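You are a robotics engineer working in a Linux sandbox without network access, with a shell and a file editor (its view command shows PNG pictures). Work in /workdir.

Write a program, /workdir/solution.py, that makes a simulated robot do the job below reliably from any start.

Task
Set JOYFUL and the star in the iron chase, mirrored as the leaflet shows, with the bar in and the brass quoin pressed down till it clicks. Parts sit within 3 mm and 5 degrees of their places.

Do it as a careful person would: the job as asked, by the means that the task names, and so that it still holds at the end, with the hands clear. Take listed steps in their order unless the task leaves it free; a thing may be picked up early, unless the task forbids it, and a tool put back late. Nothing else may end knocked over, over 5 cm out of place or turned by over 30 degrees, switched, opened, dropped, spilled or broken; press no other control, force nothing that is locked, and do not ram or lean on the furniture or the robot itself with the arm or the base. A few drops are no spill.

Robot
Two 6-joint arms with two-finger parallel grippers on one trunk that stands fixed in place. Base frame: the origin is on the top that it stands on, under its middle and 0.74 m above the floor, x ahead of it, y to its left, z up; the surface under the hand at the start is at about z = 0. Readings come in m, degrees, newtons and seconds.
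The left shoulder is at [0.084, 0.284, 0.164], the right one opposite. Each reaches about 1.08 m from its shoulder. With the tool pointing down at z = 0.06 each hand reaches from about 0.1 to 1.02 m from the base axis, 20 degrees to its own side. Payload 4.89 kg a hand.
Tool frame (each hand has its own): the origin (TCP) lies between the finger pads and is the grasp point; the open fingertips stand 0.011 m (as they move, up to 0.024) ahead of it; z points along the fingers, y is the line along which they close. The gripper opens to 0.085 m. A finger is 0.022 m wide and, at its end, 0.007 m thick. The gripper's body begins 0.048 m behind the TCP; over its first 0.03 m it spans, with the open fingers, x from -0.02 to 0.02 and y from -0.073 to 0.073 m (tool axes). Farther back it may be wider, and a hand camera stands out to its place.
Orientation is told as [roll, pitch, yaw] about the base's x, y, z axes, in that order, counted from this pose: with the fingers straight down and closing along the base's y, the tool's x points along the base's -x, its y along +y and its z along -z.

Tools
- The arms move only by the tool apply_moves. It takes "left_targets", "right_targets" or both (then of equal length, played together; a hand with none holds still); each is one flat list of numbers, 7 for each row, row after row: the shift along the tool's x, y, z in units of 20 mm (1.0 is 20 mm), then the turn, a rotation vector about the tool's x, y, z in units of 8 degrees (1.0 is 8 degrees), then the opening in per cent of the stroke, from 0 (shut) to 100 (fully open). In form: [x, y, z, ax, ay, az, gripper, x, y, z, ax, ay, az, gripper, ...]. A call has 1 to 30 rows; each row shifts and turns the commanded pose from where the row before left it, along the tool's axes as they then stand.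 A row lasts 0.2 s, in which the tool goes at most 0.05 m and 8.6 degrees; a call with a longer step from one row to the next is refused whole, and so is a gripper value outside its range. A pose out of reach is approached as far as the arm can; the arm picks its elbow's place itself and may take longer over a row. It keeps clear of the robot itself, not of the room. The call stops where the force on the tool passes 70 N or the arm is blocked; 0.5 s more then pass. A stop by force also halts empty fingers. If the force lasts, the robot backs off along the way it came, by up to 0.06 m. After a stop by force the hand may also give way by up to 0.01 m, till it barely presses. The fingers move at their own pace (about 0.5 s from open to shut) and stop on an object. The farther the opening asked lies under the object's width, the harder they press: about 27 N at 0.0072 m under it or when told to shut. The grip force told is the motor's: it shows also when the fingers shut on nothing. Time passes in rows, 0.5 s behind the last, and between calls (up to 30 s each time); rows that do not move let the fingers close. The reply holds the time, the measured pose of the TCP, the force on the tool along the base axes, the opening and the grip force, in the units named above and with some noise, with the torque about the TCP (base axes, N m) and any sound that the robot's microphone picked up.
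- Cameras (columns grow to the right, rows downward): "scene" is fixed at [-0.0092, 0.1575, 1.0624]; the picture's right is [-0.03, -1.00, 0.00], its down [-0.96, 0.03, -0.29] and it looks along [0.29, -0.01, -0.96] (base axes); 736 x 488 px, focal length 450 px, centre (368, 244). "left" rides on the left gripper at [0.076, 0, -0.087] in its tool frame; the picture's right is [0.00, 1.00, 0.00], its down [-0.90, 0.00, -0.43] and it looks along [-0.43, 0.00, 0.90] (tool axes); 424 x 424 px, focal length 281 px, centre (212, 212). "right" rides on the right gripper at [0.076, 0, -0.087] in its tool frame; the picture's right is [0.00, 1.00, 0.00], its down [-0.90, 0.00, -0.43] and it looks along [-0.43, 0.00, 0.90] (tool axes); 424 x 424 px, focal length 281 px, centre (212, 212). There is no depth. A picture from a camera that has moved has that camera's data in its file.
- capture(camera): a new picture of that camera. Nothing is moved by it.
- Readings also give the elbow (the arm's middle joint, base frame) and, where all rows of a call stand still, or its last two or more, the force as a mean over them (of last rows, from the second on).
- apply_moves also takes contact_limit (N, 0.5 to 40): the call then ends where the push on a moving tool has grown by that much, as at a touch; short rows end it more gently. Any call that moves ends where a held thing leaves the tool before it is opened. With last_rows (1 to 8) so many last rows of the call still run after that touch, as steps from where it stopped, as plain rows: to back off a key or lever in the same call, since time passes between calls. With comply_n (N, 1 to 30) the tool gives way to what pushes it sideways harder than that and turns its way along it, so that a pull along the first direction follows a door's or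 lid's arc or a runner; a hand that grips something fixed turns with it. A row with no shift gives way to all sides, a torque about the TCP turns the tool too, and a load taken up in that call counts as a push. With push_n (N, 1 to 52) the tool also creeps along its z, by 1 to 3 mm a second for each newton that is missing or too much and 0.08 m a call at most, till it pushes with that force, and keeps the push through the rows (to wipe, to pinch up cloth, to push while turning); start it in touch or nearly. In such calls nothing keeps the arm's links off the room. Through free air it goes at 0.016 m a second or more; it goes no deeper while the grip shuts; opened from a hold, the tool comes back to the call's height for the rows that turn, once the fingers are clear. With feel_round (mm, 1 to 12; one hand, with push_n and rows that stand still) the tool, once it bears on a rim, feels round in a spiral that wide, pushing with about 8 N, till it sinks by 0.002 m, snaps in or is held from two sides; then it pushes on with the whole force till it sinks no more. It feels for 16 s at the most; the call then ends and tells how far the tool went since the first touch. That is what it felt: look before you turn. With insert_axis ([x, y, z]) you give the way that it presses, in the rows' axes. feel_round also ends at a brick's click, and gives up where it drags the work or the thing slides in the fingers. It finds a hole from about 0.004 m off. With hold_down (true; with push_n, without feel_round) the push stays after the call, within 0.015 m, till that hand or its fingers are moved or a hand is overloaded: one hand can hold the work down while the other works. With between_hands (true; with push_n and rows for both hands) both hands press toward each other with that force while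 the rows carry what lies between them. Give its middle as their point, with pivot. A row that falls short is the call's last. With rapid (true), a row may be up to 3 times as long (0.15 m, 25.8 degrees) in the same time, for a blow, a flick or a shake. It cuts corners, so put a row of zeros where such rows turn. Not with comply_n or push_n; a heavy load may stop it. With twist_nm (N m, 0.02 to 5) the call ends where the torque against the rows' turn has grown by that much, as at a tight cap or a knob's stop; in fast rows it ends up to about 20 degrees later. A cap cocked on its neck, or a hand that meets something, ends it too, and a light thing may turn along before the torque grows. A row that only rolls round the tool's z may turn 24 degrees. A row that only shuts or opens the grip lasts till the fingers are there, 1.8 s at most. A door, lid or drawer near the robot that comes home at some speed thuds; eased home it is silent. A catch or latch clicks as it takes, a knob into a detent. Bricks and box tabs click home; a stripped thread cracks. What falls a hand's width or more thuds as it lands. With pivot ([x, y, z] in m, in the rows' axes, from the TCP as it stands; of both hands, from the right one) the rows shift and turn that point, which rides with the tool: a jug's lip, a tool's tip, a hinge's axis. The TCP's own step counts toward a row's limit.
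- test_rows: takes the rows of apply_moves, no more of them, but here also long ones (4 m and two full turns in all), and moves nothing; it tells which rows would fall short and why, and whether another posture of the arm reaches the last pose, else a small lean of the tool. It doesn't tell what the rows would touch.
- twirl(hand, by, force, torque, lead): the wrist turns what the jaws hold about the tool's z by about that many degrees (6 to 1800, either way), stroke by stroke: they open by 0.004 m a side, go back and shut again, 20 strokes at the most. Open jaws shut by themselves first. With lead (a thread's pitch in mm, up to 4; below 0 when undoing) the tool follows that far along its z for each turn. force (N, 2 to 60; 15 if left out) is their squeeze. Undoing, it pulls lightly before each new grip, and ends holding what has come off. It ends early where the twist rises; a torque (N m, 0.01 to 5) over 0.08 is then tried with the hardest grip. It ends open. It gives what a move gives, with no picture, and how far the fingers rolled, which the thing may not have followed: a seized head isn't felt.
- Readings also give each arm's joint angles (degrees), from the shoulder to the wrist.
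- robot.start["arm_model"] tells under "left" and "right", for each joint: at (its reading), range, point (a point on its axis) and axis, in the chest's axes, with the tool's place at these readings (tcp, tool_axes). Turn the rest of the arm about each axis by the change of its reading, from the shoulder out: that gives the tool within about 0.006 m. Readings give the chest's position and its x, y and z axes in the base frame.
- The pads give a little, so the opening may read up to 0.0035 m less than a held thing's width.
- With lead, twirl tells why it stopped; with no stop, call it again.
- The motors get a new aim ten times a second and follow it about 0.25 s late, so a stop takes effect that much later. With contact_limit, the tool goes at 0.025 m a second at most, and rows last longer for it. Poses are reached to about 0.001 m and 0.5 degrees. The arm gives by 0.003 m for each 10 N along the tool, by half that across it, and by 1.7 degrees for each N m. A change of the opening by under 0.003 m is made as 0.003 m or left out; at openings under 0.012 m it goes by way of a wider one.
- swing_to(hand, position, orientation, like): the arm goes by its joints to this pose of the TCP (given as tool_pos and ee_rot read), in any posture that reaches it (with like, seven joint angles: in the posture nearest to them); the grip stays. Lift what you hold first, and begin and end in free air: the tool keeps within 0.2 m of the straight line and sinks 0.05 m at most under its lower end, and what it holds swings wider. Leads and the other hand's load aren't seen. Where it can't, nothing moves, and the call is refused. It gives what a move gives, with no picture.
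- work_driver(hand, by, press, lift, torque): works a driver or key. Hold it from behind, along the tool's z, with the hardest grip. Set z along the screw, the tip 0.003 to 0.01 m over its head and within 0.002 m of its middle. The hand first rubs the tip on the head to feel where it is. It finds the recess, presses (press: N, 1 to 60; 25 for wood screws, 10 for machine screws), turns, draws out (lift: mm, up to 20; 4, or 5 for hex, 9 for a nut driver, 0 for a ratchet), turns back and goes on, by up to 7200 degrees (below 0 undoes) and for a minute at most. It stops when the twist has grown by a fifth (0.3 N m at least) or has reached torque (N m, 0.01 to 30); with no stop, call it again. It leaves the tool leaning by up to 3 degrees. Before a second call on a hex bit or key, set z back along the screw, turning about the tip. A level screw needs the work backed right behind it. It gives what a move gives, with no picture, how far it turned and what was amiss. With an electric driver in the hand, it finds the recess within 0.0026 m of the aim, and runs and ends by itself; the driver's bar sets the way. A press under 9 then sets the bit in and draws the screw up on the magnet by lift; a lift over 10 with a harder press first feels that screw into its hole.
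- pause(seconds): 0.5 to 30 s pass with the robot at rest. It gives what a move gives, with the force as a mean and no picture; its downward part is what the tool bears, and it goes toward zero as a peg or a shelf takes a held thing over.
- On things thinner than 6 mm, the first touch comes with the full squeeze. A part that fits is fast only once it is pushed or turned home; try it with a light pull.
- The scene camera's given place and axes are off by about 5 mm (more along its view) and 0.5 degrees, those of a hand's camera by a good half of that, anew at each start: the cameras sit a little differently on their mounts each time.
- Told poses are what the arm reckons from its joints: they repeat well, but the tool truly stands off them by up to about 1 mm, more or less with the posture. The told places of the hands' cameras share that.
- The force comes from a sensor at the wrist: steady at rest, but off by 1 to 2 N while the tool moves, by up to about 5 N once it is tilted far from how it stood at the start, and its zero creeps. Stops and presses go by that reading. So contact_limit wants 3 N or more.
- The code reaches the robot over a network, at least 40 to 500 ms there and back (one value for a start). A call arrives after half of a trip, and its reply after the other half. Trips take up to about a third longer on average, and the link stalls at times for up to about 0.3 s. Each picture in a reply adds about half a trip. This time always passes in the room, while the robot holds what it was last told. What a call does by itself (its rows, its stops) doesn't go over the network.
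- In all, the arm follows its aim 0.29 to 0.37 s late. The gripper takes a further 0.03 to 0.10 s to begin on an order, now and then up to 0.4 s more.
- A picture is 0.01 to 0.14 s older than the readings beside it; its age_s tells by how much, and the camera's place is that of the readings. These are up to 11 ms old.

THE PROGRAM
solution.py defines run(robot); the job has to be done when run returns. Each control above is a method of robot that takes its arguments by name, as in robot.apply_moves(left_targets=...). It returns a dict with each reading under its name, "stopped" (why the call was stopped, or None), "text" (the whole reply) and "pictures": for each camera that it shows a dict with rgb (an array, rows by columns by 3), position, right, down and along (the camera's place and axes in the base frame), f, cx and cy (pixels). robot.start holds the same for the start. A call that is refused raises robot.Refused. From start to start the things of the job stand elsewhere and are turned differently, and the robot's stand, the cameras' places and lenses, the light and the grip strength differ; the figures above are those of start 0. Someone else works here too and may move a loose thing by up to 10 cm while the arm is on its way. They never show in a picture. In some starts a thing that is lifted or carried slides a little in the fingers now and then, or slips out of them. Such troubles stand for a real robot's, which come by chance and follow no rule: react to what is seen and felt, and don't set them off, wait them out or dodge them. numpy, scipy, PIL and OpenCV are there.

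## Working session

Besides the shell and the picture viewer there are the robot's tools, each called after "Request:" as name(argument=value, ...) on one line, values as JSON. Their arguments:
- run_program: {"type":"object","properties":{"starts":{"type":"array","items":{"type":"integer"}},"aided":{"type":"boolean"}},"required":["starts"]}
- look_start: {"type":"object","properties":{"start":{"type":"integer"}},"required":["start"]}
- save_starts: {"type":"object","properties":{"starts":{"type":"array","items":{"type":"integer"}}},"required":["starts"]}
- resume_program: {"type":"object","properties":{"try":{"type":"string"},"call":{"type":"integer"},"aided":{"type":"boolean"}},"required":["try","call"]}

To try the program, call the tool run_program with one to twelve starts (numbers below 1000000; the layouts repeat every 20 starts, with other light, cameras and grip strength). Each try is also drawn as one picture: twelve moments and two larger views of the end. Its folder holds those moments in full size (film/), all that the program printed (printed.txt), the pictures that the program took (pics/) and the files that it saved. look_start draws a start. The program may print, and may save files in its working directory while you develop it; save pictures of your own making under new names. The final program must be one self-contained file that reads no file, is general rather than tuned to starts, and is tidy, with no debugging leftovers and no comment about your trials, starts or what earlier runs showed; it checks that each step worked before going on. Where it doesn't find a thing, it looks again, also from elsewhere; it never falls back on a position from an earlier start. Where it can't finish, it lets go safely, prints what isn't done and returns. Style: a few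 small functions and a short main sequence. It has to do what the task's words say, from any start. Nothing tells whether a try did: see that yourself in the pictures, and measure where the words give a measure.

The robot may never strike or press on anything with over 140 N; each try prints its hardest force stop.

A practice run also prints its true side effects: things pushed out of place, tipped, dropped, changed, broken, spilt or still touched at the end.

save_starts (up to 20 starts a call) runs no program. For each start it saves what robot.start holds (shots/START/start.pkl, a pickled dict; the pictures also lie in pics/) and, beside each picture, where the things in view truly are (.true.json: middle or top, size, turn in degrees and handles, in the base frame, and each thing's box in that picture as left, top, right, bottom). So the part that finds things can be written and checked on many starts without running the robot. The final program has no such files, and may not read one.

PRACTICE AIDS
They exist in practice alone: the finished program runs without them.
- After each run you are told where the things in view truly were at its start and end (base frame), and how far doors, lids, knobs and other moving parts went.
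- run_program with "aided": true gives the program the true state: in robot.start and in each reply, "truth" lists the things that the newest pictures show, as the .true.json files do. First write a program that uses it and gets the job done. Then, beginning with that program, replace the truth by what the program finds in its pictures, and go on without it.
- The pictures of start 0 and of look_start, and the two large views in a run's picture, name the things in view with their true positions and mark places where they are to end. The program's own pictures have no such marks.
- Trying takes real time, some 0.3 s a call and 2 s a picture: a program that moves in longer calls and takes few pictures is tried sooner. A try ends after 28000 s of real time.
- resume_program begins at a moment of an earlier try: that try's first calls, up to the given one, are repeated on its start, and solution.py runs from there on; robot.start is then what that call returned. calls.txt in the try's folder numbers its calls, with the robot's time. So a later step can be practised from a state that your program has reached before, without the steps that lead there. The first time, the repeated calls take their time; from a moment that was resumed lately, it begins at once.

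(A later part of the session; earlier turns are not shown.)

```bash
cd /workdir && cat dev/p1_geometry.py dev/p2_shapes.py
```

```text
"""Sets JOYFUL and the star in the chase, lays the bar in and presses the quoin home.

Lengths are in mm and angles in degrees. A pose is a 4 x 4 matrix in the base frame. The frames of
the parts are chosen so that a part in its place is turned like the chase: x points to the far
wall, y to the left, z up.
"""
from collections import namedtuple
from functools import lru_cache
from itertools import product

import cv2
import numpy as np
from scipy.spatial.transform import Rotation

X, Y, Z = np.eye(3)


class Trouble(Exception):
    """A step did not work out and has to be tried anew."""


# ---------------------------------------------------------------- geometry

def pose(at=(0, 0, 0), turn=(0, 0, 0)):
    """Pose, or stack of poses, from a position and a rotation vector."""
    at, turn = np.broadcast_arrays(np.asarray(at, float), np.asarray(turn, float))
    result = np.zeros(at.shape[:-1] + (4, 4))
    matrices = Rotation.from_rotvec(np.radians(turn).reshape(-1, 3)).as_matrix()
    result[..., :3, :3] = matrices.reshape(at.shape + (3,))
    result[..., :3, 3], result[..., 3, 3] = at, 1
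    return result


def turn_of(frame):
    return Rotation.from_matrix(frame[..., :3, :3]).as_rotvec(degrees=True)


def between(first, second):
    """The second pose as seen from the first."""
    return np.linalg.inv(first) @ second


def rotate(frame, vectors):
    return np.asarray(vectors, float) @ np.swapaxes(frame[..., :3, :3], -1, -2)


def place(frame, points):
    return rotate(frame, points) + (frame[..., None, :3, 3] if frame.ndim > 2 else frame[:3, 3])


def shifted(frame, by):
    return pose(by) @ frame


def unit(vectors):
    return vectors / (np.linalg.norm(vectors, axis=-1, keepdims=True) + 1e-9)


def angle(first, second):
    return np.degrees(np.arccos(np.clip(np.sum(unit(first) * unit(second), -1), -1, 1)))


def heading(frame):
    return np.degrees(np.arctan2(frame[1, 0], frame[0, 0]))


def corners(box):
    return np.array(list(product(*np.transpose(box))), float)


def box_distance(points, box):
    """Signed distance of points from an upright box, given by two opposite corners."""
    outside = np.abs(points - np.mean(box, 0)) - np.ptp(box, axis=0) / 2
    return np.linalg.norm(np.maximum(outside, 0), axis=-1) + np.minimum(outside.max(-1), 0)


def box_blocks(eye, points, box):
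    """Which of the lines of sight from the eye to the points pass through the box."""
    steps = (np.array(box)[:, None] - eye) / (points - eye + 1e-9)
    enter, leave = steps.min(0).max(1), steps.max(0).min(1)
    return (leave - enter > 0.002) & (enter < 0.996) & (leave > 0)


def box_skin(box, step):
    """Points that cover the faces of a box, edges included."""
    axes = [np.linspace(a, b, int(np.ceil(abs(b - a) / step)) + 1) for a, b in np.transpose(box)]
    points = np.array(list(product(*axes)))
    return points[box_distance(points, box) > -1e-6]


# ---------------------------------------------------------------- the things of the job

def arc(x, y, rx, ry, start, end):
    turns = np.radians(np.linspace(start, end, 3 + int(abs(end - start) * rx / 200)))
    return list(zip(x + rx * np.cos(turns), y + ry * np.sin(turns)))


def rectangle(x, y):
    return [(-x, -y), (x, -y), (x, y), (-x, y)]


# Width and mirrored outline of each block in the order of setting, from right to left.
TYPE = {
    'J': (18, [[(14.5, 2), (14.5, 7)] + arc(-7.5, 0, 7, 7, 90, 290) + arc(-7.5, 0, 2, 2, 290, 90)]),
    'O': (30, [arc(0, 0, 14.5, 13, 0, 346), arc(0, 0, 9.5, 8, 341, 0)]),
    'Y': (25.5, [[(-0.9, 2.5), (-14.5, 2.5), (-14.5, -2.5), (-0.9, -2.5)]
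                 + arc(12, -8.2, 2.6, 2.6, -125, 55) + [(4.5, 0)]
                 + arc(12, 8.2, 2.6, 2.6, -55, 125)]),
    'F': (23, [[(-14.5, -9.5), (14.5, -9.5), (14.5, 9.5), (9.5, 9.5), (9.5, -4.5), (2.5, -4.5),
                (2.5, 6.7), (-2.5, 6.7), (-2.5, -4.5), (-14.5, -4.5)]]),
    'U': (28, [[(14.5, 7), (14.5, 12)] + arc(-2.5, 0, 12, 12, 90, 270)
               + [(14.5, -12), (14.5, -7)] + arc(-2.5, 0, 7, 7, 270, 90)]),
    'L': (20.5, [[(-14.5, -8.2), (14.5, -8.2), (14.5, -3.2), (-9.5, -3.2), (-9.5, 8.2),
                  (-14.5, 8.2)]]),
    'star': (34, [[arc(-1.3, 0, r, r, 36 * i, 0)[0] for i, r in enumerate([15.8, 6.6] * 5)]]),
}
BLOCK_LENGTH, BODY, RELIEF = 36, 21.3, 1.7
BAR, QUOIN, BOARD = (14, 180, 18), (22, 50, 21), (240, 520, 8)
# The chase, from the middle of its floor: inner half sizes, wall, floor plate and lugs.
INNER_X, INNER_Y, WALL, WALL_TOP, PLATE = 36.65, 91, 9, 12, 5
LUG_X, LUG_IN, LUG_OUT, LUG_TOP = -22.6, 25.6, 35.5, 10


def edge(start, end, first, second, brighter=(0, 0, 0)):
    """Samples along an edge: point, direction, both faces' normals and the way to the light side."""
    start, end = np.array(start, float), np.array(end, float)
    length = np.linalg.norm(end - start)
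    count = int(np.clip(length / 3, 1, 18 + length / 12))
    return [[start + (end - start) * (i + 0.5) / count, unit(end - start), first, second, brighter]
            for i in range(count)]


def sides(outline, z):
    """Start, end and outward normal of each side of an outline with the solid on its left."""
    ring = np.c_[outline, np.full(len(outline), z)]
    ahead = np.roll(ring, -1, 0)
    return list(zip(ring, ahead, np.cross(unit(ahead - ring), Z)))


class Thing:
    """A rigid thing: boxes that hide and obstruct, edges that can be seen, and its pose."""

    def __init__(self, name, boxes, edges=(), at=None):
        self.name, self.boxes, self.edges, self.pose = name, boxes, np.array(edges, float), at


def distance_to(things, points):
    """How far each point is from the nearest of the things."""
    nearest = np.full(len(points), np.inf)
    for thing in things:
        local = place(np.linalg.inv(thing.pose), points)
        for box in thing.boxes:
            nearest = np.minimum(nearest, box_distance(local, box))
    return nearest


class Part(Thing):
    """A box with its frame in the middle, of one colour but for the darker marks on its top."""

    def __init__(self, name, size, colour, marks=(), relief=0):
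        self.size, self.colour, self.half = np.array(size, float), colour, np.array(size) / 2
        x, y, z = self.half
        edges = []
        for a, b, side in sides(rectangle(x, y), z):
            edges += edge(a, b, side, Z) + edge(a - 2 * z * Z, b - 2 * z * Z, side, -Z)
            edges += edge(a, a - 2 * z * Z, side, unit(a - b))
        for outline in marks if relief else ():
            for a, b, side in sides(outline, z + relief / 2):
                edges += edge(a, b, Z, Z, side)
        super().__init__(name, [[-self.half, self.half + relief * Z]], edges)
        self.top = np.array(list(product(np.linspace(1 - x, x - 1, int(x)),
                                         np.linspace(1 - y, y - 1, int(y * (1 if relief else 2))),
                                         [z + relief / 2])))
        depth = sum(np.clip([cv2.pointPolygonTest(np.float32(outline), tuple(point[:2]), True)
                             for point in self.top], -1, 1) / 2 * (-1) ** (i * (relief > 0))
                    for i, outline in enumerate(marks))
        self.marks = unit(depth - np.mean(depth)) if len(marks) else None
        self.skin, self.seat = box_skin(self.boxes[0], 4), None


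def make_parts():
    blocks = [Part(name, (BLOCK_LENGTH, width, BODY), 'wood', glyph, RELIEF)
              for name, (width, glyph) in TYPE.items()]
    grooves = [np.add(rectangle(7.8, 0.6), (0, 6 * i)) for i in range(-3, 4)]
    return blocks + [Part('bar', BAR, 'brown'), Part('quoin', QUOIN, 'brass', grooves)]


def alike(part):
    """Turns after which a part looks as before."""
    if part.name == 'bar':
        return pose(turn=[0 * X, 180 * X, 180 * Y, 180 * Z])
    return pose(turn=[0 * Z, 180 * Z][:1 + (part.name in ('O', 'quoin'))])


def rolls_needed(part, frame):
    """How many quarter turns it takes to bring a part face up."""
    return min(round(angle((frame @ turn)[:3, 2], Z) / 90) for turn in alike(part))


def place_in_chase(part):
    """Where a part belongs, in the frame of the chase."""
    widths = [width for width, _ in TYPE.values()]
    if part.name in TYPE:
        i = list(TYPE).index(part.name)
        y = sum(widths[:i]) + widths[i] / 2 - INNER_Y + 0.1 * (i + 1) + 0.5 * (part.name == 'star')
        return pose((INNER_X - BLOCK_LENGTH / 2 - 0.3, y, part.half[2]))
    bar_side = INNER_X - BLOCK_LENGTH - BAR[0]
    x = bar_side + BAR[0] / 2 if part.name == 'bar' else (bar_side - INNER_X) / 2
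    return pose((x, 0, part.half[2]))


def release_in_chase(part):
    """Where a part is let go. The bar leans back, so that a finger has room beside the row."""
    if part.name != 'bar':
        return place_in_chase(part)
    return pose((LUG_X + 5.3, 0, 0), -18 * Y) @ pose(part.half * (1, 0, 1))


def in_place(part, seat):
    """Whether a part at this pose in the chase counts as set."""
    offsets = between(place_in_chase(part), seat @ alike(part))
    return (np.linalg.norm(offsets[0, :3, 3]) < 2.8
            and np.linalg.norm(turn_of(offsets), axis=1).min() < 4)


def make_chase():
    x, y, wide, long = INNER_X, INNER_Y, INNER_X + WALL, INNER_Y + WALL
    boxes = [[(-wide, -long, -PLATE), (wide, long, -0.7)]]
    inner = [(-x, y), (x, y), (x, -y), (-x, -y)]
    for s, first, last in ((-1, -LUG_OUT, -LUG_IN), (1, LUG_IN, LUG_OUT)):
        boxes += [[(s * x, -long, 0), (s * wide, long, WALL_TOP)],
                  [(-wide, s * y, 0), (wide, s * long, WALL_TOP)],
                  [(-x, first, 0), (LUG_X, last, LUG_TOP)]]
        inner += [(-x, first), (LUG_X, first), (LUG_X, last), (-x, last)]
    edges = []
    for a, b, side in sides(inner, 0):
        top = (LUG_TOP if LUG_X in (a[0], b[0]) else WALL_TOP) * Z
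        edges += edge(a - 0.4 * Z, b - 0.4 * Z, Z, Z, side)
        edges += edge(a + top, b + top, -side, -side, side)
    for a, b, side in sides(rectangle(wide, long), WALL_TOP):
        edges += edge(a, b, side, Z)
    return Thing('chase', boxes, edges)


def tip_ahead(gap):
    """How far the fingertips stand ahead of the tool's origin at this opening."""
    return np.interp(gap, [0, 14, 36, 50, 60, 70, 78, 85],
                     [23.9, 24.4, 22.9, 21, 19, 16.4, 13.8, 11.2])


def make_hand(gap, at=None):
    """The gripper in the tool's frame, with the edges of its open fingers."""
    tip, y = tip_ahead(gap), gap / 2
    boxes, edges = [], []
    for s in (-1, 1):
        boxes += [[(-11, s * y, tip - 38), (11, s * (y + 7), tip)],
                  [(-8, s * y, tip - 38), (8, s * (y + 13.5), tip - 6)],
                  [(-15, s * (y + 1), tip - 52), (15, s * (y + 24), tip - 29)],
                  [(-20, s * y / 2, -90), (20, s * (66 + gap / 9), tip - 48)]]
        pad, back = s * (y + 0.43), s * (y + 6.77)
        edges += 3 * edge((11, pad + s, tip - 4), (11, back - s, tip - 4), -Z, -Z, Z)
        edges += edge((-8, pad, tip), (8, pad, tip), -Z, -Z, -s * Y)
        edges += edge((-11.5, pad, tip - 25), (-11.5, pad, tip - 5), -Z, -Z, -s * Y)
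        edges += 2 * edge((11, back, tip - 13), (11, back, tip - 5), -Z, -Z, s * Y)
    return Thing('hand', boxes + [[(-21, -40, -90), (21, 40, -48)]], edges, at)


# What stands behind the fingers, in the tool's frame: body, camera and plug.
WRIST_BOXES = [[(-38, -38, -190), (38, 38, -90)], [(38, -24, -120), (102, 24, -80)],
               [(-54, -22, -122), (-25, 22, -82)]]

# The table with the robot's post, the bracket and the foot of the post, and the feet of the arms.
STAND_BOXES = [[(-2000, -2000, -99), (2000, 2000, 0)], [(-25, -25, 0), (25, 25, 1100)],
               [(-60, -29, 0), (70, 29, 135)], [(-50, -50, 0), (50, 50, 20)],
               [(-15, 345, 0), (135, 495, 100)], [(-15, -495, 0), (135, -345, 100)]]
```

```bash
cd /workdir && cat dev/p3_track.py
```

```text
# ---------------------------------------------------------------- measuring in pictures

def nudged(frame, step, axes):
    """The frame shifted and turned about its own origin by six numbers along the given axes."""
    step = np.asarray(step, float)
    result = pose(turn=step[..., 3:] @ axes.T) @ frame
    result[..., :3, 3] = frame[..., :3, 3] + step[..., :3] @ axes.T
    return result


def camera_pose(picture):
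    axes = np.array([picture['right'], picture['down'], picture['along']]).T
    return pose(np.array(picture['position']) * 1000,
                Rotation.from_matrix(axes).as_rotvec(degrees=True))


def sample(image, pixels):
    flat = np.clip(pixels.reshape(-1, pixels.shape[-2], 2), -9, 9999).astype(np.float32)
    values = cv2.remap(image, flat, None, cv2.INTER_LINEAR, borderMode=cv2.BORDER_REPLICATE)
    return values.reshape(pixels.shape[:-1] + image.shape[2:])


class View:
    """A picture with the place of its camera, and the hand that it was taken from."""

    def __init__(self, picture, correction=np.eye(4), hand=None, cast=(0, 0, 0)):
        self.rgb = np.asarray(picture['rgb'], np.float32)
        self.light = (self.rgb / 255) ** 2.2
        self.tone = np.log(cv2.GaussianBlur(self.rgb, (0, 0), 0.6) + 8) - np.float32(cast)
        self.red, self.blue = (self.tone[..., i] - self.tone[..., 1] for i in (0, 2))
        self.focal, self.centre = picture['f'], np.array([picture['cx'], picture['cy']]) - 0.5
        self.told, self.hand = camera_pose(picture), hand
        self.pose = self.told @ correction

    @property
    def eye(self):
        return self.pose[:3, 3]

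    def project(self, points):
        local = (points - self.eye) @ self.pose[:3, :3]
        return local[..., :2] / np.maximum(local[..., 2:], 1) * self.focal + self.centre

    def onto(self, pixels, height):
        """Where the lines of sight through these pixels meet the level at this height."""
        flat = (np.asarray(pixels, float) - self.centre) / self.focal
        rays = rotate(self.pose, np.concatenate([flat, np.ones_like(flat[..., :1])], -1))
        drop = np.minimum(rays[..., 2:], -0.05)
        return self.eye + rays * (np.asarray(height)[..., None] - self.eye[2]) / drop

    def frames(self, pixels, margin=4):
        return ((pixels > margin) & (pixels < np.array(self.rgb.shape[1::-1]) - margin)).all(-1)

    def shows(self, points, things):
        """Which points lie in the picture and behind none of the things."""
        seen = self.frames(self.project(points))
        for thing in things:
            inverse = np.linalg.inv(thing.pose)
            eye, local = place(inverse, self.eye), place(inverse, points)
            for box in thing.boxes:
                seen &= ~box_blocks(eye, local, box)
        return seen

    def cover(self, things, grow=0):
        """Mask of the pixels that the things' boxes take up."""
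        mask = np.zeros(self.red.shape, np.uint8)
        for thing in things:
            for box in thing.boxes:
                points = place(thing.pose, box_skin(box, np.ptp(box, axis=0).max() / 3))
                points = points[(points - self.eye) @ self.pose[:3, 2] > 15]
                if len(points):
                    cv2.fillConvexPoly(mask, cv2.convexHull(np.int32(self.project(points) + 0.5)), 1)
        return cv2.dilate(mask, np.ones((2 * grow + 1,) * 2)) > 0

    def edges_of(self, thing, frame):
        """Points, pixels and normals of a thing's edges, and which of them stand out clearly."""
        points = place(frame, thing.edges[:, 0])
        along, first, second = (rotate(frame, thing.edges[:, i]) for i in (1, 2, 3))
        sight = unit(self.eye - points)
        facing = np.array([np.sum(sight * first, -1), np.sum(sight * second, -1)])
        clear = np.where(thing.edges[:, 4].any(1), facing[0] > 0,
                         (facing.max(0) > 0.12) & (np.abs(facing - 0.05) > 0.07).all(0))
        pixels = self.project(points)
        normals = unit(self.project(points + along * 0.1) - pixels)[..., ::-1] * (1, -1)
        return points, pixels, normals, clear


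def match_edges(view, thing, radius, hiding):
    """Looks across each visible edge sample for the picture's edge.

    Gives the points, their normals in the picture, how far off the edge was found, and a weight.
    """
    points, pixels, normals, clear = view.edges_of(thing, thing.pose)
    others = [other for other in hiding if other is not thing]
    if thing.name != 'hand':
        clear &= view.shows(points, [thing] if len(thing.boxes) > 1 else [])
        for side in (-1, 1):
            clear &= view.shows(points + side * rotate(view.pose, normals @ np.eye(2, 3)), others)
    if not clear.any():
        return points[clear], normals[clear], np.zeros(0), np.zeros(0)
    points, pixels, normals = points[clear], pixels[clear], normals[clear]
    brighter = view.project(points + rotate(thing.pose, thing.edges[clear, 4])) - pixels
    sign = np.sign(np.sum(brighter * normals, 1))
    steps = np.arange(-radius - 2.5, radius + 2.6, 0.5)
    across = pixels[:, None] + steps[:, None] * normals[:, None]
    tangents = normals[:, None, ::-1] * (1, -1)
    profile = np.mean([sample(view.light, across + t * tangents) for t in (-1.5, -0.5, 0.5, 1.5)], 0)
    slope = cv2.filter2D(profile, -1, np.array([[-0.1, -0.4, -0.5, 0, 0.5, 0.4, 0.1]]))
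    strength = np.linalg.norm(slope, axis=2) * (slope[..., 1] * sign[:, None] >= 0)
    middle = strength[:, 4:-4]
    peaks = middle * ((middle >= strength[:, 3:-5]) & (middle > strength[:, 5:-3]))
    best = (peaks * np.exp(-0.5 * (steps[4:-4] / radius) ** 2)).argmax(1) + 4
    rows = np.arange(len(best))
    before, peak, after = (strength[rows, best + i] for i in (-1, 0, 1))
    offsets = steps[best] + 0.25 * (before - after) / np.minimum(before - 2 * peak + after, -1e-9)
    contrast = peaks[rows, best - 4] / (np.linalg.norm(profile[rows, best], axis=1) + 0.03)
    return points, normals, offsets, np.clip((contrast - 0.08) / 0.4, 0, 1)


def leverage(view, points, normals, frame, axes):
    """How far edges move in the picture for each mm and degree that the frame is nudged."""
    local = (points - view.eye) @ view.pose[:3, :3]
    depth = local[:, 2:]
    pull = np.c_[normals, -np.sum(normals * local[:, :2], 1) / depth[:, 0]] * view.focal / depth
    pull = rotate(view.pose, pull)
    return np.c_[pull @ axes, np.radians(np.cross(points - frame[:3, 3], pull) @ axes)]


def robust_step(levers, offsets, weights, so_far, spread, radius):
    """The nudge that best explains the offsets, given how far off the start is likely to be."""
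    stiffness, step = (0.6 / np.asarray(spread, float)) ** 2, np.zeros(len(spread))
    for scale in (1, 0.7, 0.5, 0.35, 0.25, 0.25):
        trust = weights / (1 + ((offsets - levers @ step) / (scale * radius)) ** 2) ** 1.5
        step = np.linalg.solve(levers.T @ (levers * trust[:, None]) + np.diag(stiffness),
                               levers.T @ (trust * offsets) - stiffness * so_far)
    return step


def track(thing, views, spread, hiding=(), axes=np.eye(3), radii=(4, 3, 2, 1.5, 1.5), riders=()):
    """Refines a thing's pose by its edges and by those of the things that ride along with it.

    Gives the share of the edges that fit, and their number.
    """
    start, moved = thing.pose, np.zeros(6)
    for radius in radii:
        rows = []
        for view, each in product(views, [thing, *riders]):
            points, normals, offsets, weights = match_edges(view, each, radius, [view.hand, *hiding])
            rows.append(np.c_[leverage(view, points, normals, thing.pose, axes), offsets, weights])
        rows = np.concatenate(rows)
        moved += robust_step(rows[:, :6], rows[:, 6], rows[:, 7], moved, spread, radius)
        before, thing.pose = thing.pose, nudged(start, moved, axes)
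        for rider in riders:
            rider.pose = thing.pose @ between(before, rider.pose)
    fits = np.minimum(3 * rows[:, 7], 1) * np.exp(-(rows[:, 6] / 0.9) ** 2)
    return fits.sum() / max(len(fits), 1), len(fits)


def fit_mount(views, chase):
    """Where a hand's camera truly sits, from views of the chase and of the open fingers."""
    start, moved = chase.pose, np.zeros(12)
    for radius in (12, 9, 6, 5, 5, 4, 3, 2, 1.5, 1.5):
        rows = []
        for view in views:
            for thing, weight in ((chase, 0.06), (view.hand, radius < 6)):
                points, normals, offsets, weights = match_edges(view, thing, radius, [view.hand])
                of_chase = leverage(view, points, normals, chase.pose, np.eye(3)) * (thing is chase)
                of_camera = -leverage(view, points, normals, view.pose, view.pose[:3, :3])
                rows.append(np.c_[of_chase, of_camera, offsets, weights * weight, weights])
        rows = np.concatenate(rows)
        moved += robust_step(rows[:, :12], rows[:, 12], rows[:, 13], moved,
                             (6, 6, 1, 0.05, 0.05, 2, 3, 3, 5, 0.3, 0.3, 0.3), radius)
        chase.pose, correction = nudged(start, moved[:6], np.eye(3)), pose(moved[6:9], moved[9:])
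        for view in views:
            view.pose = view.told @ correction
    fits = np.abs(rows[rows[:, 14] > 0.5, 12]) < 0.8
    return correction, fits.sum() / max(len(fits), 80 * len(views))


def squared(hold):
    """A part's pose in the tool's frame once the pads have centred it and turned it flat to them."""
    face = hold[:3, np.abs(hold[1, :3]).argmax()]
    face = face * np.sign(face[1])
    return nudged(hold, np.r_[0, -hold[1, 3], 0, unit(np.cross(face, Y)) * angle(face, Y)], np.eye(3))


def fit_in_hand(view, part, hiding):
    """Refines the pose of a held part, which may have slid between the pads. Gives the fit."""
    start, axes = part.pose, view.hand.pose[:3, :3]
    fit, count = track(part, [view], (1, 0.05, 0.1, 0.02, 0.1, 0.05), hiding, axes)
    fits = [(fit * (count > 15) + 0.06, part.pose)]
    for x, z, turn in sorted(product((0, -4, 4), (0, 4), (0, -12, 12)), key=np.count_nonzero):
        part.pose = nudged(start, (x, 0, z, 0, turn, 0), axes)
        fit, count = track(part, [view], (2, 0.05, 1, 0.02, 3, 0.05), hiding, axes, (6, 4, 3, 2, 1.5))
        fits.append((fit * (count > 15), part.pose))
        if max(fit for fit, _ in fits) > 0.65:
            break
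    note('   fits', np.array([f for f, _ in fits]), 'free', between(view.hand.pose, fits[1][1])[:3, 3] - between(view.hand.pose, start)[:3, 3])
    fit, part.pose = max(fits, key=lambda item: item[0])
    return fit
```

```bash
cd /workdir && cat dev/p4_find.py
```

```text
# ---------------------------------------------------------------- finding things

COLOURS = {
    'mat': lambda red, blue: (red < -0.13) & (blue < 0.1) & (blue > red - 0.1),
    'ink': lambda red, blue: (red + blue > 0.3) & (red > 0.3),
    'paper': lambda red, blue: (abs(red) < 0.12) & (blue > -0.14),
    'wood': lambda red, blue: (red > -0.03) & (red + blue < 0.1) & (blue < -0.08) & (blue > -1),
    'brown': lambda red, blue: (red > 0.15) & (abs(red + blue - 0.17) < 0.3),
    'brass': lambda red, blue: (red > -0.25) & (red < 0.07 - 0.3 * blue) & (blue < 0.04),
}
UPRIGHT, ON_A_SIDE = [0 * X], [90 * X, -90 * X, 90 * Y, -90 * Y]
# How far off a first guess may be, in mm and degrees, for a tilted and for a flat part.
TILTED, FLAT = (8, 8, 4, 6, 6, 8), (8, 8, 0.05, 0.05, 0.05, 8)


def coloured(view, name):
    return COLOURS[name](view.red, view.blue)


def blobs(mask, least):
    """The pixels of each patch of the mask, largest first."""
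    count, labels = cv2.connectedComponents(mask.astype(np.uint8))
    sizes = np.bincount(labels.ravel())
    return [np.argwhere(labels == i)[:, ::-1] for i in np.argsort(-sizes) if i and sizes[i] >= least]


def mat_points(view):
    """Points of the green mat that the view shows."""
    mask = cv2.morphologyEx(coloured(view, 'mat').astype(np.uint8), cv2.MORPH_OPEN, np.ones((3, 3)))
    patches = [view.onto(pixels, BOARD[2]) for pixels in blobs(mask, 150)]
    patches = [p for p in patches if 50 < p[:, 0].mean() < 700 and abs(p[:, 1].mean()) < 600]
    return np.concatenate(patches) if patches else None


def rectangles(view, size, height, middle, allowed, count=4):
    """Poses of the likeliest level rectangles of this size and height, by their four edges."""
    scale, found = (view.eye[2] - height) / view.focal * 1.2, []
    cells = int(min(800 / scale, 480))
    half = np.round(np.array(size) / 2 / scale).astype(int)
    square = np.float32([(0, 0), (cells, 0), (cells, cells), (0, cells)])
    layers = np.dstack([view.tone, allowed.astype(np.float32)])
    for yaw in np.arange(0, 180, min(7.5, 200 * scale / max(size))):
        plan = pose((*middle[:2], height), yaw * Z) @ pose((-cells * scale / 2, -cells * scale / 2, 0))
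        world = place(plan, square @ np.eye(2, 3) * scale)
        local = (world - view.eye) @ view.pose[:3, :3]
        pixels = local[:, :2] / local[:, 2:] * view.focal + view.centre
        flat = cv2.warpPerspective(layers, cv2.getPerspectiveTransform(np.float32(pixels), square),
                                   (cells, cells))
        slopes = [np.sqrt(cv2.transform(cv2.Sobel(flat, -1, 1 - i, i) ** 2, np.array([[1., 1, 1, 0]])))
                  for i in (0, 1)]
        score = flat[..., 3].copy()
        for i in (0, 1):
            firm = np.maximum(slopes[i] - 1.5 * slopes[1 - i], 0)
            firm = cv2.dilate(firm / (firm + 0.6), np.ones((3, 3)))
            firm = cv2.blur(firm, (1, 2 * half[1] - 1) if i == 0 else (2 * half[0] - 1, 1))
            score *= np.roll(firm, half[i], 1 - i) * np.roll(firm, -half[i], 1 - i)
        for _ in range(count):
            _, best, _, cell = cv2.minMaxLoc(score)
            found.append((best, plan @ pose((cell[0] * scale, cell[1] * scale, 0))))
            cv2.circle(score, cell, int(half.min()) + 3, 0, -1)
    kept = []
    for _, frame in sorted(found, key=lambda item: -item[0]):
        if all(np.linalg.norm(frame[:3, 3] - other[:3, 3]) > 8 for other in kept):
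            kept.append(frame)
    return kept[:count]


def mark_match(view, part, frames):
    """How well the marks on a part's top agree with the picture, for each of these poses."""
    signal = view.red + view.blue if part.colour == 'wood' else -view.tone[..., 1]
    values = sample(signal, view.project(place(frames, part.top)))
    return unit(values - values.mean(-1, keepdims=True)) @ part.marks


def facing(view, frames):
    """How squarely the tops of things at these poses face the camera."""
    return np.sum(unit(view.eye - frames[..., :3, 3]) * frames[..., :3, 2], -1)


def likeness(views, part):
    """From 0 to 1, how well the colour and the marks in the pictures suit a part at its pose."""
    points = place(part.pose, np.r_[box_skin([-part.half * 0.7, part.half * 0.7], 6), part.top[::3]])
    colour, ink, marks = 0, 0, []
    for view in views:
        pixels = view.project(points[view.shows(points, [view.hand])])
        if len(pixels) > len(points) / 3:
            red, blue = sample(view.red, pixels), sample(view.blue, pixels)
            inked = COLOURS['ink'](red, blue) & (part.colour == 'wood')
            colour = max(colour, 1.25 * np.mean(COLOURS[part.colour](red, blue) | inked))
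            ink = max(ink, inked.mean())
            if part.marks is not None and facing(view, part.pose) > 0.25:
                match = mark_match(view, part, part.pose)
                far = np.linalg.norm(view.eye - part.pose[:3, 3]) > 260
                marks.append(match / 0.85 if part.colour == 'wood' else max(match / 0.5, 0.9 * far))
    unseen = 1 if part.marks is None else 0.8 * max(0, 1 - 3 * ink)
    return min(colour, 1) * (np.clip(max(marks), 0.3, 1) if marks else unseen)


def is_flat(frame):
    return np.abs(frame[2, :3]).max() > 0.9995


def laid(view, part, bed, turns, point, pixel):
    """Poses of a part, turned as given and lying on a bed, with this point of it at a pixel."""
    frames = bed @ turns
    offsets = rotate(frames, [point])[:, 0]
    heights = bed[2, 3] - place(turns, corners(part.boxes[0]))[..., 2].min(-1) + offsets[:, 2]
    frames[:, :3, 3] = view.onto(np.tile(pixel, (len(turns), 1)), heights) - offsets
    return frames


class Scene:
    """What is known of the things on the table. A pose of None means that the thing is lost."""

    def __init__(self):
        self.parts, self.chase = make_parts(), make_chase()
        x, y, z = np.divide(BOARD, 2)
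        self.board = Thing('board', [[(-x, -y, -2 * z), (x, y, 0)]])
        self.leaflet = Thing('leaflet', [[(-2, -215, -20), (150, 215, 300)]])
        self.table = Thing('table', STAND_BOXES, at=np.eye(4))

    def solids(self, but=None):
        things = [self.table, self.board, self.leaflet, self.chase, *self.parts]
        return [thing for thing in things if thing.pose is not None and thing is not but]

    def hiding(self):
        return [thing for thing in (self.chase, *self.parts) if thing.pose is not None]

    def level(self, points):
        """Height of the top of whatever is known to lie under these points."""
        height = np.zeros(np.shape(points)[:-1])
        for thing in [self.board] + self.hiding():
            inverse = np.linalg.inv(thing.pose)
            feet = place(inverse, points * (1, 1, 0))
            for box in thing.boxes:
                ends = [(corner - feet) / (inverse[:3, 2] + 1e-9) for corner in box]
                enter, leave = np.minimum(*ends).max(-1), np.maximum(*ends).min(-1)
                height = np.maximum(height, leave * (leave > enter))
        return height

    def clearance(self, points, but=None):
        """How far each point is from the nearest known thing."""
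        return distance_to(self.solids(but), points)

    def open_ground(self, view, but=()):
        """Mask of the pixels in which a lost part may show."""
        pixels = np.dstack(np.indices(view.red.shape)[::-1])
        spots = place(np.linalg.inv(self.board.pose), view.onto(pixels, 15))
        near = (np.abs(spots[..., 0]) < 260) & (np.abs(spots[..., 1]) < 420)
        known = [part for part in self.parts if part.pose is not None and part not in but]
        return near & ~view.cover([view.hand], 1) & ~view.cover(known) & ~self.on_leaflet(view, pixels)

    def on_leaflet(self, view, pixels):
        if self.leaflet.pose is None:
            return np.zeros(pixels.shape[:2], bool)
        spots = place(np.linalg.inv(self.leaflet.pose), view.onto(pixels, 25))
        return (spots[..., 0] > -10) & (np.abs(spots[..., 1]) < 215 + spots[..., 0])

    def find_board(self, view):
        points = mat_points(view)
        if points is None:
            return False
        centre, size, yaw = cv2.minAreaRect(np.float32(points[:, :2]))
        yaw = (yaw + 90 * (size[0] > size[1]) + 90) % 180 - 90
        whole = np.allclose(sorted(size), BOARD[:2], rtol=0.06)
        if whole:
            self.board.pose = pose((*centre, BOARD[2]), yaw * Z)
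        return whole

    def find_leaflet(self, view):
        """Fits a line to where the table gives way to the paper, beyond the board."""
        x, y = np.meshgrid(np.arange(100, 330.), np.arange(-420, 421, 4.))
        points = place(self.board.pose, np.dstack([x, y, np.full_like(x, -BOARD[2])]))
        paper = coloured(view, 'paper') & ~view.cover([view.hand], 2) & (view.tone[..., 1] > 4.2)
        pixels = view.project(points)
        paper = (sample(paper.astype(np.float32), pixels) > 0.5) & view.frames(pixels)
        paper = cv2.morphologyEx(paper.astype(np.uint8), cv2.MORPH_OPEN, np.ones((2, 3))) > 0
        foot = points[np.arange(len(x)), paper.argmax(1)][paper.any(1)]
        lines = [(foot[:, 0] + foot[:, 1] * np.tan(np.radians(yaw)), yaw)
                 for yaw in np.arange(-25, 25, 0.5)]
        votes = [(abs(xs - x0) < 3, x0, yaw) for xs, yaw in lines for x0 in xs[::3]]
        if not votes:
            return False
        on_line, x0, yaw = max(votes, key=lambda vote: vote[0].sum())
        line = pose((x0, 0, 0), yaw * Z)
        along = place(np.linalg.inv(line), foot[on_line])[:, 1]
        self.leaflet.pose = line @ pose((0, (along.min() + along.max()) / 2, 0), 26 * Y)
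        self.leaflet.boxes[0] = [(-2, -425 + np.ptp(along) / 2, -20), (150, 425 - np.ptp(along) / 2, 300)]
        return np.ptp(along) > 200

    def find_chase(self, view):
        pixels = np.dstack(np.indices(view.red.shape)[::-1])
        spots = place(np.linalg.inv(self.board.pose), view.onto(pixels, 20))
        allowed = (np.abs(spots[..., :2]) < np.add(BOARD[:2], 100) / 2).all(-1)
        top, tried = BOARD[2] + PLATE + WALL_TOP, []
        for size in ((2 * INNER_X, 2 * INNER_Y), (2 * (INNER_X + WALL), 2 * (INNER_Y + WALL))):
            for frame, half_turn in product(
                    rectangles(view, size, top, self.board.pose[:3, 3], allowed, 2), (0, 180)):
                self.chase.pose = frame @ pose(-WALL_TOP * Z, half_turn * Z)
                fit, count = track(self.chase, [view], (6, 6, 4, 0.01, 0.01, 3), radii=(6, 4, 3, 2, 1.5))
                tried.append((fit * (count > 60), self.chase.pose))
        fit, frame = max(tried, key=lambda item: item[0])
        self.chase.pose = self.on_board(frame, view) if fit > 0.45 else None
        return fit > 0.45

    def on_board(self, frame, view):
        """The pose of the chase, slid along the line of sight to where it stands on the board."""
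        return pose(view.onto(view.project(frame[:3, 3]), BOARD[2] + PLATE), heading(frame) * Z)

    def beds(self, middle, size):
        """Tilts and heights at which something of this size may lie around a level pose."""
        grid = box_skin([np.r_[-size / 2, 0], np.r_[size / 2, 0]], 4)
        levels = self.level(place(middle, grid))
        flat = [pose(height * Z) for height in np.unique(np.round([levels.min(), levels.max()]))]
        if len(flat) == 1:
            return flat
        slope = rotate(middle, np.linalg.lstsq(grid, levels - levels.mean(), rcond=None)[0])
        steepness = np.clip(np.degrees(np.arctan(np.linalg.norm(slope))), 3, 35)
        return flat + [pose((levels.min() + levels.max()) / 2 * Z, unit(np.cross(slope, Z)) * tilt)
                       for tilt in (steepness, 22)]

    def settle(self, views, part, frame):
        """Fits a lying part from this guess on. Gives how sure that is, the part and its pose."""
        part.pose, spread, hiding = frame, FLAT if is_flat(frame) else TILTED, self.hiding()
        views = views[:1] + [view for view in views[1:]
                             if view.shows(frame[None, :3, 3], [view.hand])[0]]
        track(part, views[:1], spread, hiding, radii=(5, 3, 2))
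        fit, count = track(part, views, spread, hiding, radii=(3, 2, 1.5))
        score = fit * likeness(views, part) * min(1, count / 25) * (1 if spread is FLAT else 0.93)
        frame, part.pose = part.pose, None
        return score, part, frame

    def by_glyph(self, views, blocks):
        """Fits for the patches of red in the first view."""
        view, yaws = views[0], pose(turn=np.arange(0, 360, 10)[:, None] * Z)
        least = 50 * (view.focal / view.eye[2]) ** 2
        for pixels in blobs(coloured(view, 'ink') & self.open_ground(view), least)[:12]:
            guesses, pixel = [], pixels.mean(0)
            beds = self.beds(pose(view.onto(pixel, 30)), np.array([40, 40]))
            for block, bed, stance in product(blocks, beds, pose(turn=UPRIGHT + ON_A_SIDE)):
                middle = np.average(block.top, 0, block.marks - block.marks.min())
                frames = laid(view, block, bed, yaws @ stance, middle, pixel)
                scores = mark_match(view, block, frames) * (facing(view, frames) > 0.25)
                guesses.append((scores.max() + 0.05 * stance[2, 2], block, frames[scores.argmax()]))
            for score, block, frame in sorted(guesses, key=lambda guess: -guess[0])[:2 + len(beds)]:
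                if score > 0.5:
                    yield self.settle(views, block, frame)

    def by_outline(self, views, part, stances):
        """Fits for rectangles in the first view that match the part in one of these stances."""
        view = views[0]
        allowed = self.open_ground(view) & coloured(view, part.colour)
        allowed = cv2.morphologyEx(allowed.astype(np.uint8), cv2.MORPH_CLOSE, np.ones((5, 5)))
        for stance in pose(turn=stances):
            size = np.abs(stance[:3, :3]) @ part.size
            for frame in rectangles(view, size[:2], size[2] + 6, view.onto(view.centre, 0), allowed):
                turns = pose(turn=np.add((0, 180), heading(frame))[:, None] * Z) @ stance
                for bed in self.beds(frame, size[:2] + 4):
                    for guess in laid(view, part, bed, turns[:1 + (part.colour == 'wood')],
                                      stance[2, :3] * size[2] / 2, view.project(frame[:3, 3])):
                        yield self.settle(views, part, guess)

    def accept(self, fits, least):
        """Gives each lost part the pose that fits best, unless something else is there."""
        for score, part, frame in sorted(fits, key=lambda fit: -fit[0]):
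            core = place(frame, box_skin([-part.half * 0.5, part.half * 0.5], 8))
            if score > least and part.pose is None and self.clearance(core).min() > 0:
                part.pose, part.likeness = frame, score

    def find_parts(self, views, wanted):
        """Looks for lost parts that show their face, and for the wanted one in any stance."""
        orders = [views[i:] + views[:i] for i in range(len(views))]
        for least, order in product((0.7, 0.5), orders):
            lost = [part for part in self.parts if part.pose is None]
            if any(part.colour == 'wood' for part in lost):
                self.accept(self.by_glyph(order, [p for p in lost if p.colour == 'wood']), least)
            for part in lost:
                if part.colour != 'wood':
                    self.accept(self.by_outline(order, part, UPRIGHT), least)
        for part in wanted:
            if part.pose is None:
                stances = [90 * X, 90 * Y, 180 * X]
                self.accept([fit for order in orders
                             for fit in self.by_outline(order, part, stances)], 0.35)

    def confirm(self, views, part):
        """Refines the pose of a lying part from near by. Tells whether it is there at all."""
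        part.likeness, _, frame = self.settle(views, part, part.pose)
        part.pose = frame if part.likeness > 0.4 else None
        return part.pose is not None

    def follow_chase(self, views):
        """Refines the pose of the chase, and then the seats of the parts that are set in it."""
        before, hiding = self.chase.pose, self.hiding()
        riders = [part for part in self.parts if part.seat is not None]
        fit, count = track(self.chase, views, (1.5, 1.5, 0.01, 0.01, 0.01, 1), hiding,
                           radii=(6, 4, 3, 2, 1.5), riders=riders)
        note('chase fit %.2f' % fit, count, self.chase.pose[:3, 3], '%.2f' % heading(self.chase.pose), 'moved', (self.chase.pose - before)[:3, 3])
        found = fit > 0.35 and count > 30
        for part in riders if found else ():
            fit, count = track(part, views, (0.2, 0.2, 0.01, 0.01, 0.01, 0.2), hiding, radii=(2, 1.5))
            if fit > 0.5 and count > 25:
                part.seat = between(self.chase.pose, part.pose)
            part.pose = self.chase.pose @ part.seat
        return found

    def check_seat(self, views, part):
        """Tells whether a part lies flat in its place in the chase, and notes just where."""
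        turn = min(alike(part), key=lambda turn: np.linalg.norm(
            turn_of(between(self.chase.pose @ turn, part.pose))))
        part.seat, part.pose = None, self.chase.pose @ place_in_chase(part) @ turn
        hiding, start = self.hiding(), part.pose
        fit, count = track(part, views, (2, 2, 0.01, 0.01, 0.01, 2), hiding, radii=(5, 3, 2, 1.5))
        seat = between(self.chase.pose, part.pose)
        score = fit * likeness(views, part)
        free_fit, _ = track(part, views, (2, 2, 2, 4, 4, 2), hiding)
        free = between(self.chase.pose, part.pose)
        note('SEAT', part.name, 'fit %.2f score %.2f' % (fit, score), count, (seat - place_in_chase(part))[:3, 3], turn_of(seat @ turn), 'free %.2f' % free_fit, (free - place_in_chase(part))[:3, 3], turn_of(free @ turn))
        good = score > 0.4 and count > 15 and fit > free_fit - 0.25 and in_place(part, seat)
        part.seat, part.pose = (seat, self.chase.pose @ seat) if good else (None, None)
        return good

    def review(self, views):
        """Finds board and chase again, and forgets the parts that are no longer set in it."""
        self.find_board(views[0])
        before = self.chase.pose
        if not self.follow_chase(views):
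            for part in self.parts:
                part.pose = None
            if not self.find_chase(views[0]):
                self.chase.pose = before
            for part in self.parts:
                part.pose = None if part.seat is None else self.chase.pose @ part.seat
        for part in self.parts:
            if part.seat is not None and likeness(views, part) < 0.5:
                part.seat = part.pose = None
```

```bash
cd /workdir && cat dev/p5_arm.py dev/p6_plan.py
```

```text
# ---------------------------------------------------------------- the arms

OPEN = 85


def pointing(at, yaw=0, pitch=0):
    """Tool pose with the fingers down, pitched and then turned about the vertical."""
    return pose(at, yaw * Z) @ pose(turn=(180 + pitch) * Y)


class Arm:
    """One arm with its gripper and camera."""

    def __init__(self, robot, side):
        self.robot, self.side, self.outward = robot, side, 1 if side == 'left' else -1
        self.shoulder = 1000 * np.add(robot.start['arm_model'][side]['point'][0],
                                      robot.start['chest position'])
        self.read(robot.start)
        self.aim, self.opening = self.tool, OPEN
        self.mount = between(self.tool, camera_pose(robot.start['pictures'][side]))
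        self.correction, self.measured = np.eye(4), False
        self.parking = pointing((560, self.outward * 286, 450))
        self.other_arm = [(10, -self.outward * 215, 100), (155, -self.outward * 490, 660)]

    def read(self, reply):
        turn = Rotation.from_euler('xyz', reply[self.side + '_ee_rot'], degrees=True)
        self.tool = pose(np.multiply(reply[self.side + '_tool_pos'], 1000),
                         turn.as_rotvec(degrees=True)) @ pointing((0, 0, 0))
        self.gap = reply[self.side + '_finger_gap'] * 1000
        self.force, self.reply = np.array(reply[self.side + '_contact_force']), reply
        heard = [line for line in reply['text'].splitlines() if line.startswith('heard')]
        self.clicked = any(word in line for line in heard for word in ('snap', 'click'))
        if heard: note('HEARD', heard)

    def look(self):
        picture = self.robot.capture(camera=self.side)['pictures'][self.side]
        self.tool = camera_pose(picture) @ np.linalg.inv(self.mount)
        return View(picture, self.correction, make_hand(self.gap, self.tool))

    def wrist(self, at, along):
        """For a tool at this point and direction: its wrist, the wrist's axis and the arm's normal."""
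        centre = at - 242 * along
        x, y, _ = centre - self.shoulder
        pan = np.arctan2(y, x) + self.outward * np.arcsin(134 / max(np.hypot(x, y), 134))
        across = np.array([-np.sin(pan), np.cos(pan), 0])
        return centre, unit(np.cross(across, along)), across

    def roll(self, tool):
        _, axis, _ = self.wrist(tool[:3, 3], tool[:3, 2])
        return np.degrees(np.arctan2(-axis @ tool[:3, 1], axis @ tool[:3, 0]))

    def wrist_joints(self, tool):
        """Points in the wrist's housings, or None where the arm cannot hold this pose well."""
        centre, axis, across = self.wrist(tool[:3, 3], tool[:3, 2])
        elbow_side = centre + 100 * axis + self.outward * 134 * across
        if (np.linalg.norm((centre - self.shoulder)[:2]) < 190 or abs(self.roll(tool)) > 168
                or not 160 < np.linalg.norm(elbow_side - self.shoulder) < 795
                or abs(across @ tool[:3, 2]) > 0.9):
            return None
        return np.array([centre, centre + 100 * axis, elbow_side, centre + 70 * tool[:3, 2]])

    def path(self, start, goal, step=40, bow=0):
        """Poses along a line, with the last joint going the way that its range allows."""
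        rolls = self.roll(start), self.roll(goal)
        count = int(1 + max((np.linalg.norm(goal[:3, 3] - start[:3, 3]) + 3 * abs(bow)) / step,
                            (abs(rolls[1] - rolls[0]) + angle(start[:3, 2], goal[:3, 2])) / 8))
        while True:
            poses = []
            for share in np.linspace(0, 1, count + 1):
                frame = shifted(start + (goal - start) * share, 4 * share * (1 - share) * bow * X)
                along = unit(frame[:3, 2])
                _, axis, _ = self.wrist(frame[:3, 3], along)
                x = rotate(pose(turn=along * np.interp(share, (0, 1), rolls)), axis)
                frame[:3, :3] = np.c_[x, np.cross(along, x), along]
                poses.append(frame)
            poses = np.array(poses)
            turns = np.linalg.norm(turn_of(between(poses[:-1], poses[1:])), axis=1)
            if turns.max() < 8.3 or count > 90:
                return list(poses[1:])
            count += 1 + count // 8

    def rows(self, poses):
        steps = between(np.array([self.aim] + poses[:-1]), np.array(poses))
        opening = np.full(len(poses), self.opening / OPEN * 100)
        rows = np.c_[steps[:, :3, 3] / 20, turn_of(steps) / 8, opening]
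        return {self.side + '_targets': rows.ravel().tolist()}

    def reaches(self, poses):
        """Whether the robot itself finds these poses, taken in turn, in reach."""
        sparse = poses[::-1][::1 + len(poses) // 29][::-1]
        try:
            return 'fall short' not in self.robot.test_rows(**self.rows(sparse))['text']
        except self.robot.Refused:
            return False

    def play(self, poses, **options):
        """Goes through the poses, one to a row. Tells whether it got there without being stopped."""
        for first in range(0, len(poses), 30):
            chunk = poses[first:first + 30]
            try:
                self.read(self.robot.apply_moves(**self.rows(chunk), **options))
            except self.robot.Refused as refusal:
                raise Trouble(f'a move was refused: {refusal}')
            self.aim = chunk[-1]
            miss = between(self.aim, self.tool)
            if (self.reply['stopped'] or np.linalg.norm(miss[:3, 3]) > 5
                    or np.linalg.norm(turn_of(miss)) > 3):
                note('SHORT', miss[:3, 3], self.force, self.reply['stopped'] or [l for l in self.reply['text'].split('\n') if not l.startswith(('left', 'right', 'chest', 'time'))])
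                self.aim = self.tool
                return False
        return True

    def move(self, goal, step=40, rest=0, **options):
        return self.play(self.path(self.aim, goal, step) + [goal] * rest, **options)

    def steer(self, goal, step=4, **options):
        """Moves as near to a pose as the motors' steps of 1 mm and half a degree allow."""
        turn, shift = turn_of(goal @ np.linalg.inv(self.tool)), (goal - self.tool)[:3, 3]
        change = np.r_[np.round(shift), np.round(2 * turn) / 2 * (np.abs(turn) > 0.6)]
        return self.move(nudged(self.aim, change, np.eye(3)), step, 1, **options)

    def grip(self, opening):
        self.opening = float(np.clip(opening, 0, OPEN))
        self.play([self.aim])


# ---------------------------------------------------------------- planning

# A way to hold a part: its pose in the tool's frame and its width between the pads.
Grasp = namedtuple('Grasp', 'hold width cost')
Transfer = namedtuple('Transfer', 'arm grasp opening goal')
APPROACH, HOVER = 45, 32


@lru_cache(None)
def hand_skin(gap):
    """Points on the hand in the tool's frame, and the margin that each is to keep."""
    boxes = make_hand(gap).boxes + WRIST_BOXES
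    points = np.concatenate([box_skin(box, 4 if box[1][2] > 0 else 14) for box in boxes])
    return points, np.clip((tip_ahead(gap) - 20 - points[:, 2]) / 8, 0, 10)


def grasps(part):
    """Ways to hold a part by two opposite faces, square on or aslant, by the rim or deeply."""
    for axis, sign, turn in product(range(3), (1, -1), range(0, 360, 15)):
        y, width = sign * np.eye(3)[axis], part.size[axis]
        z = rotate(pose(turn=turn * y), np.eye(3)[axis - 1])
        x, middle = np.cross(y, z), np.min(part.half / (np.abs(z) + 1e-9))
        for (depth, cost), shift in product(((min(middle, 20), 0), (7, 1), (5, 2)), (0, 2.5, -2.5)):
            tool = np.eye(4)
            tool[:3] = np.c_[x, y, z, z * (depth - middle - tip_ahead(width)) + x * shift]
            if width < 60:
                yield Grasp(np.linalg.inv(tool), width, cost + abs(shift) / 8)


def backed(tool, by):
    return tool @ pose(-by * Z)


def raised(tool, height):
    return shifted(tool, max(0, height - tool[2, 3]) * Z)


class Planner:
    """Finds grasps, free spots and ways among the things of a scene."""

    def __init__(self, scene):
        self.scene = scene

    def room(self, arm, tool, gaps, part=None):
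        """How much room the hand has at a pose with these openings; below 0 it cannot be there."""
        joints = arm.wrist_joints(tool)
        if joints is None:
            return -1
        points, margins = map(np.concatenate, zip(*[hand_skin(round(gap)) for gap in gaps]))
        points = np.r_[place(tool, points), joints]
        distances = np.minimum(self.scene.clearance(points, part), box_distance(points, arm.other_arm))
        return (distances - np.r_[margins, 72, 72, 72, 55]).min()

    def way(self, arm, start, goal, gap, part=None, hold=None):
        """Poses that lead up, across and down to the goal, as low as is free, or None."""
        def free(tool):
            return self.room(arm, tool, [gap], part) > 3 and (
                hold is None or self.scene.clearance(place(tool @ hold, part.skin), part).min() > 5)

        step = 35 if hold is None else 18
        for height, bow in product((0, 90, 115, 160, 230, 320, 400), (0, 50, -50, 120, -120)):
            first, last = raised(start, height), raised(goal, height)
            across = arm.path(first, last, step, bow)
            if len(across) < 90 and all(map(free, across[::-1])):
                up = arm.path(start, first, step) + [first] * 2 if first[2, 3] > start[2, 3] else []
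                down = [last] * 2 + arm.path(last, goal, step) if last[2, 3] > goal[2, 3] else []
                return up + across + down
        return None

    def spots(self, part, count=3):
        """The roomiest places on the board, where a part can be put down for a new grip."""
        grid = np.array(list(product(range(-60, 81, 20), range(-220, 221, 20), [200.])))
        points, found = place(self.scene.board.pose, grid), []
        things = [thing for thing in self.scene.hiding() if thing is not part]
        taken = np.concatenate([place(thing.pose, box_skin(thing.boxes[0], 10)) for thing in things])
        space = np.linalg.norm(points[:, None, :2] - taken[:, :2], axis=2).min(1)
        score = np.minimum(space, 65) - np.abs(points[:, 0] - 310) / 8 - np.abs(points[:, 1]) / 20
        for point in points[np.argsort(-score)]:
            if len(found) < count and all(np.linalg.norm(point - other) > 50 for other in found):
                found.append(point)
        return [point * (1, 1, 0) + BOARD[2] * Z for point in found]

    def rests(self, part, rolls):
        """Poses on free spots in which a part is so many quarter turns from face up."""
        stances = pose(turn=(UPRIGHT, ON_A_SIDE, [180 * X])[rolls])
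        for spot, stance, yaw in product(self.spots(part), stances, (0, 180, 90, -90)):
            frame = pose(spot, (heading(self.scene.board.pose) + yaw) * Z) @ stance
            frame = shifted(frame, -rotate(frame, part.skin)[:, 2].min() * Z)
            if (abs(frame[0, 2]) < 0.5 or part.name == 'bar') and \
                    self.scene.clearance(place(frame, part.skin) + 8 * Z, part).min() > 7:
                yield frame

    def transfers(self, arm, part, goals):
        """Ways for an arm to take a part to one of the goals, the better ones first."""
        options, found, openings = [], [], {}
        for (i, grasp), goal in product(enumerate(grasps(part)), goals):
            leans = [angle(frame[:3, :3] @ grasp.hold[2, :3], -Z) for frame in (part.pose, goal)]
            if max(leans) < 65:
                options.append((grasp.cost + sum(leans) / 15, i, grasp, goal))
        for cost, i, grasp, goal in sorted(options, key=lambda option: option[0]):
            while found and found[0][0] < cost:
                yield found.pop(0)[1]
            tool, end = (frame @ np.linalg.inv(grasp.hold) for frame in (part.pose, goal))
            if i not in openings:
                openings[i] = self.opening(arm, tool, grasp.width, part)
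            opening, room = openings[i]
            end_room = room > 0.5 and self.room(arm, end, [grasp.width], part)
            if end_room > 0.3:
                cost += max(0, 4 - room) + max(0, 2 - end_room) + (grasp.width + 14 - opening) / 6
                cost += abs(arm.roll(tool) - arm.roll(end)) / 300 + max(0, abs(arm.roll(end)) - 140) / 15
                found.append((cost, Transfer(arm, grasp, opening, goal)))
                found.sort(key=lambda item: item[0])
        yield from (transfer for _, transfer in found)

    def opening(self, arm, tool, width, part):
        """How wide the fingers can come down around a part, and the room that they then have."""
        for opening in (width + 14, width + 10, width + 7):
            room = self.room(arm, tool, [opening], part)
            if room > 3:
                break
        return opening, min(room, self.room(arm, tool, [width], part))
```

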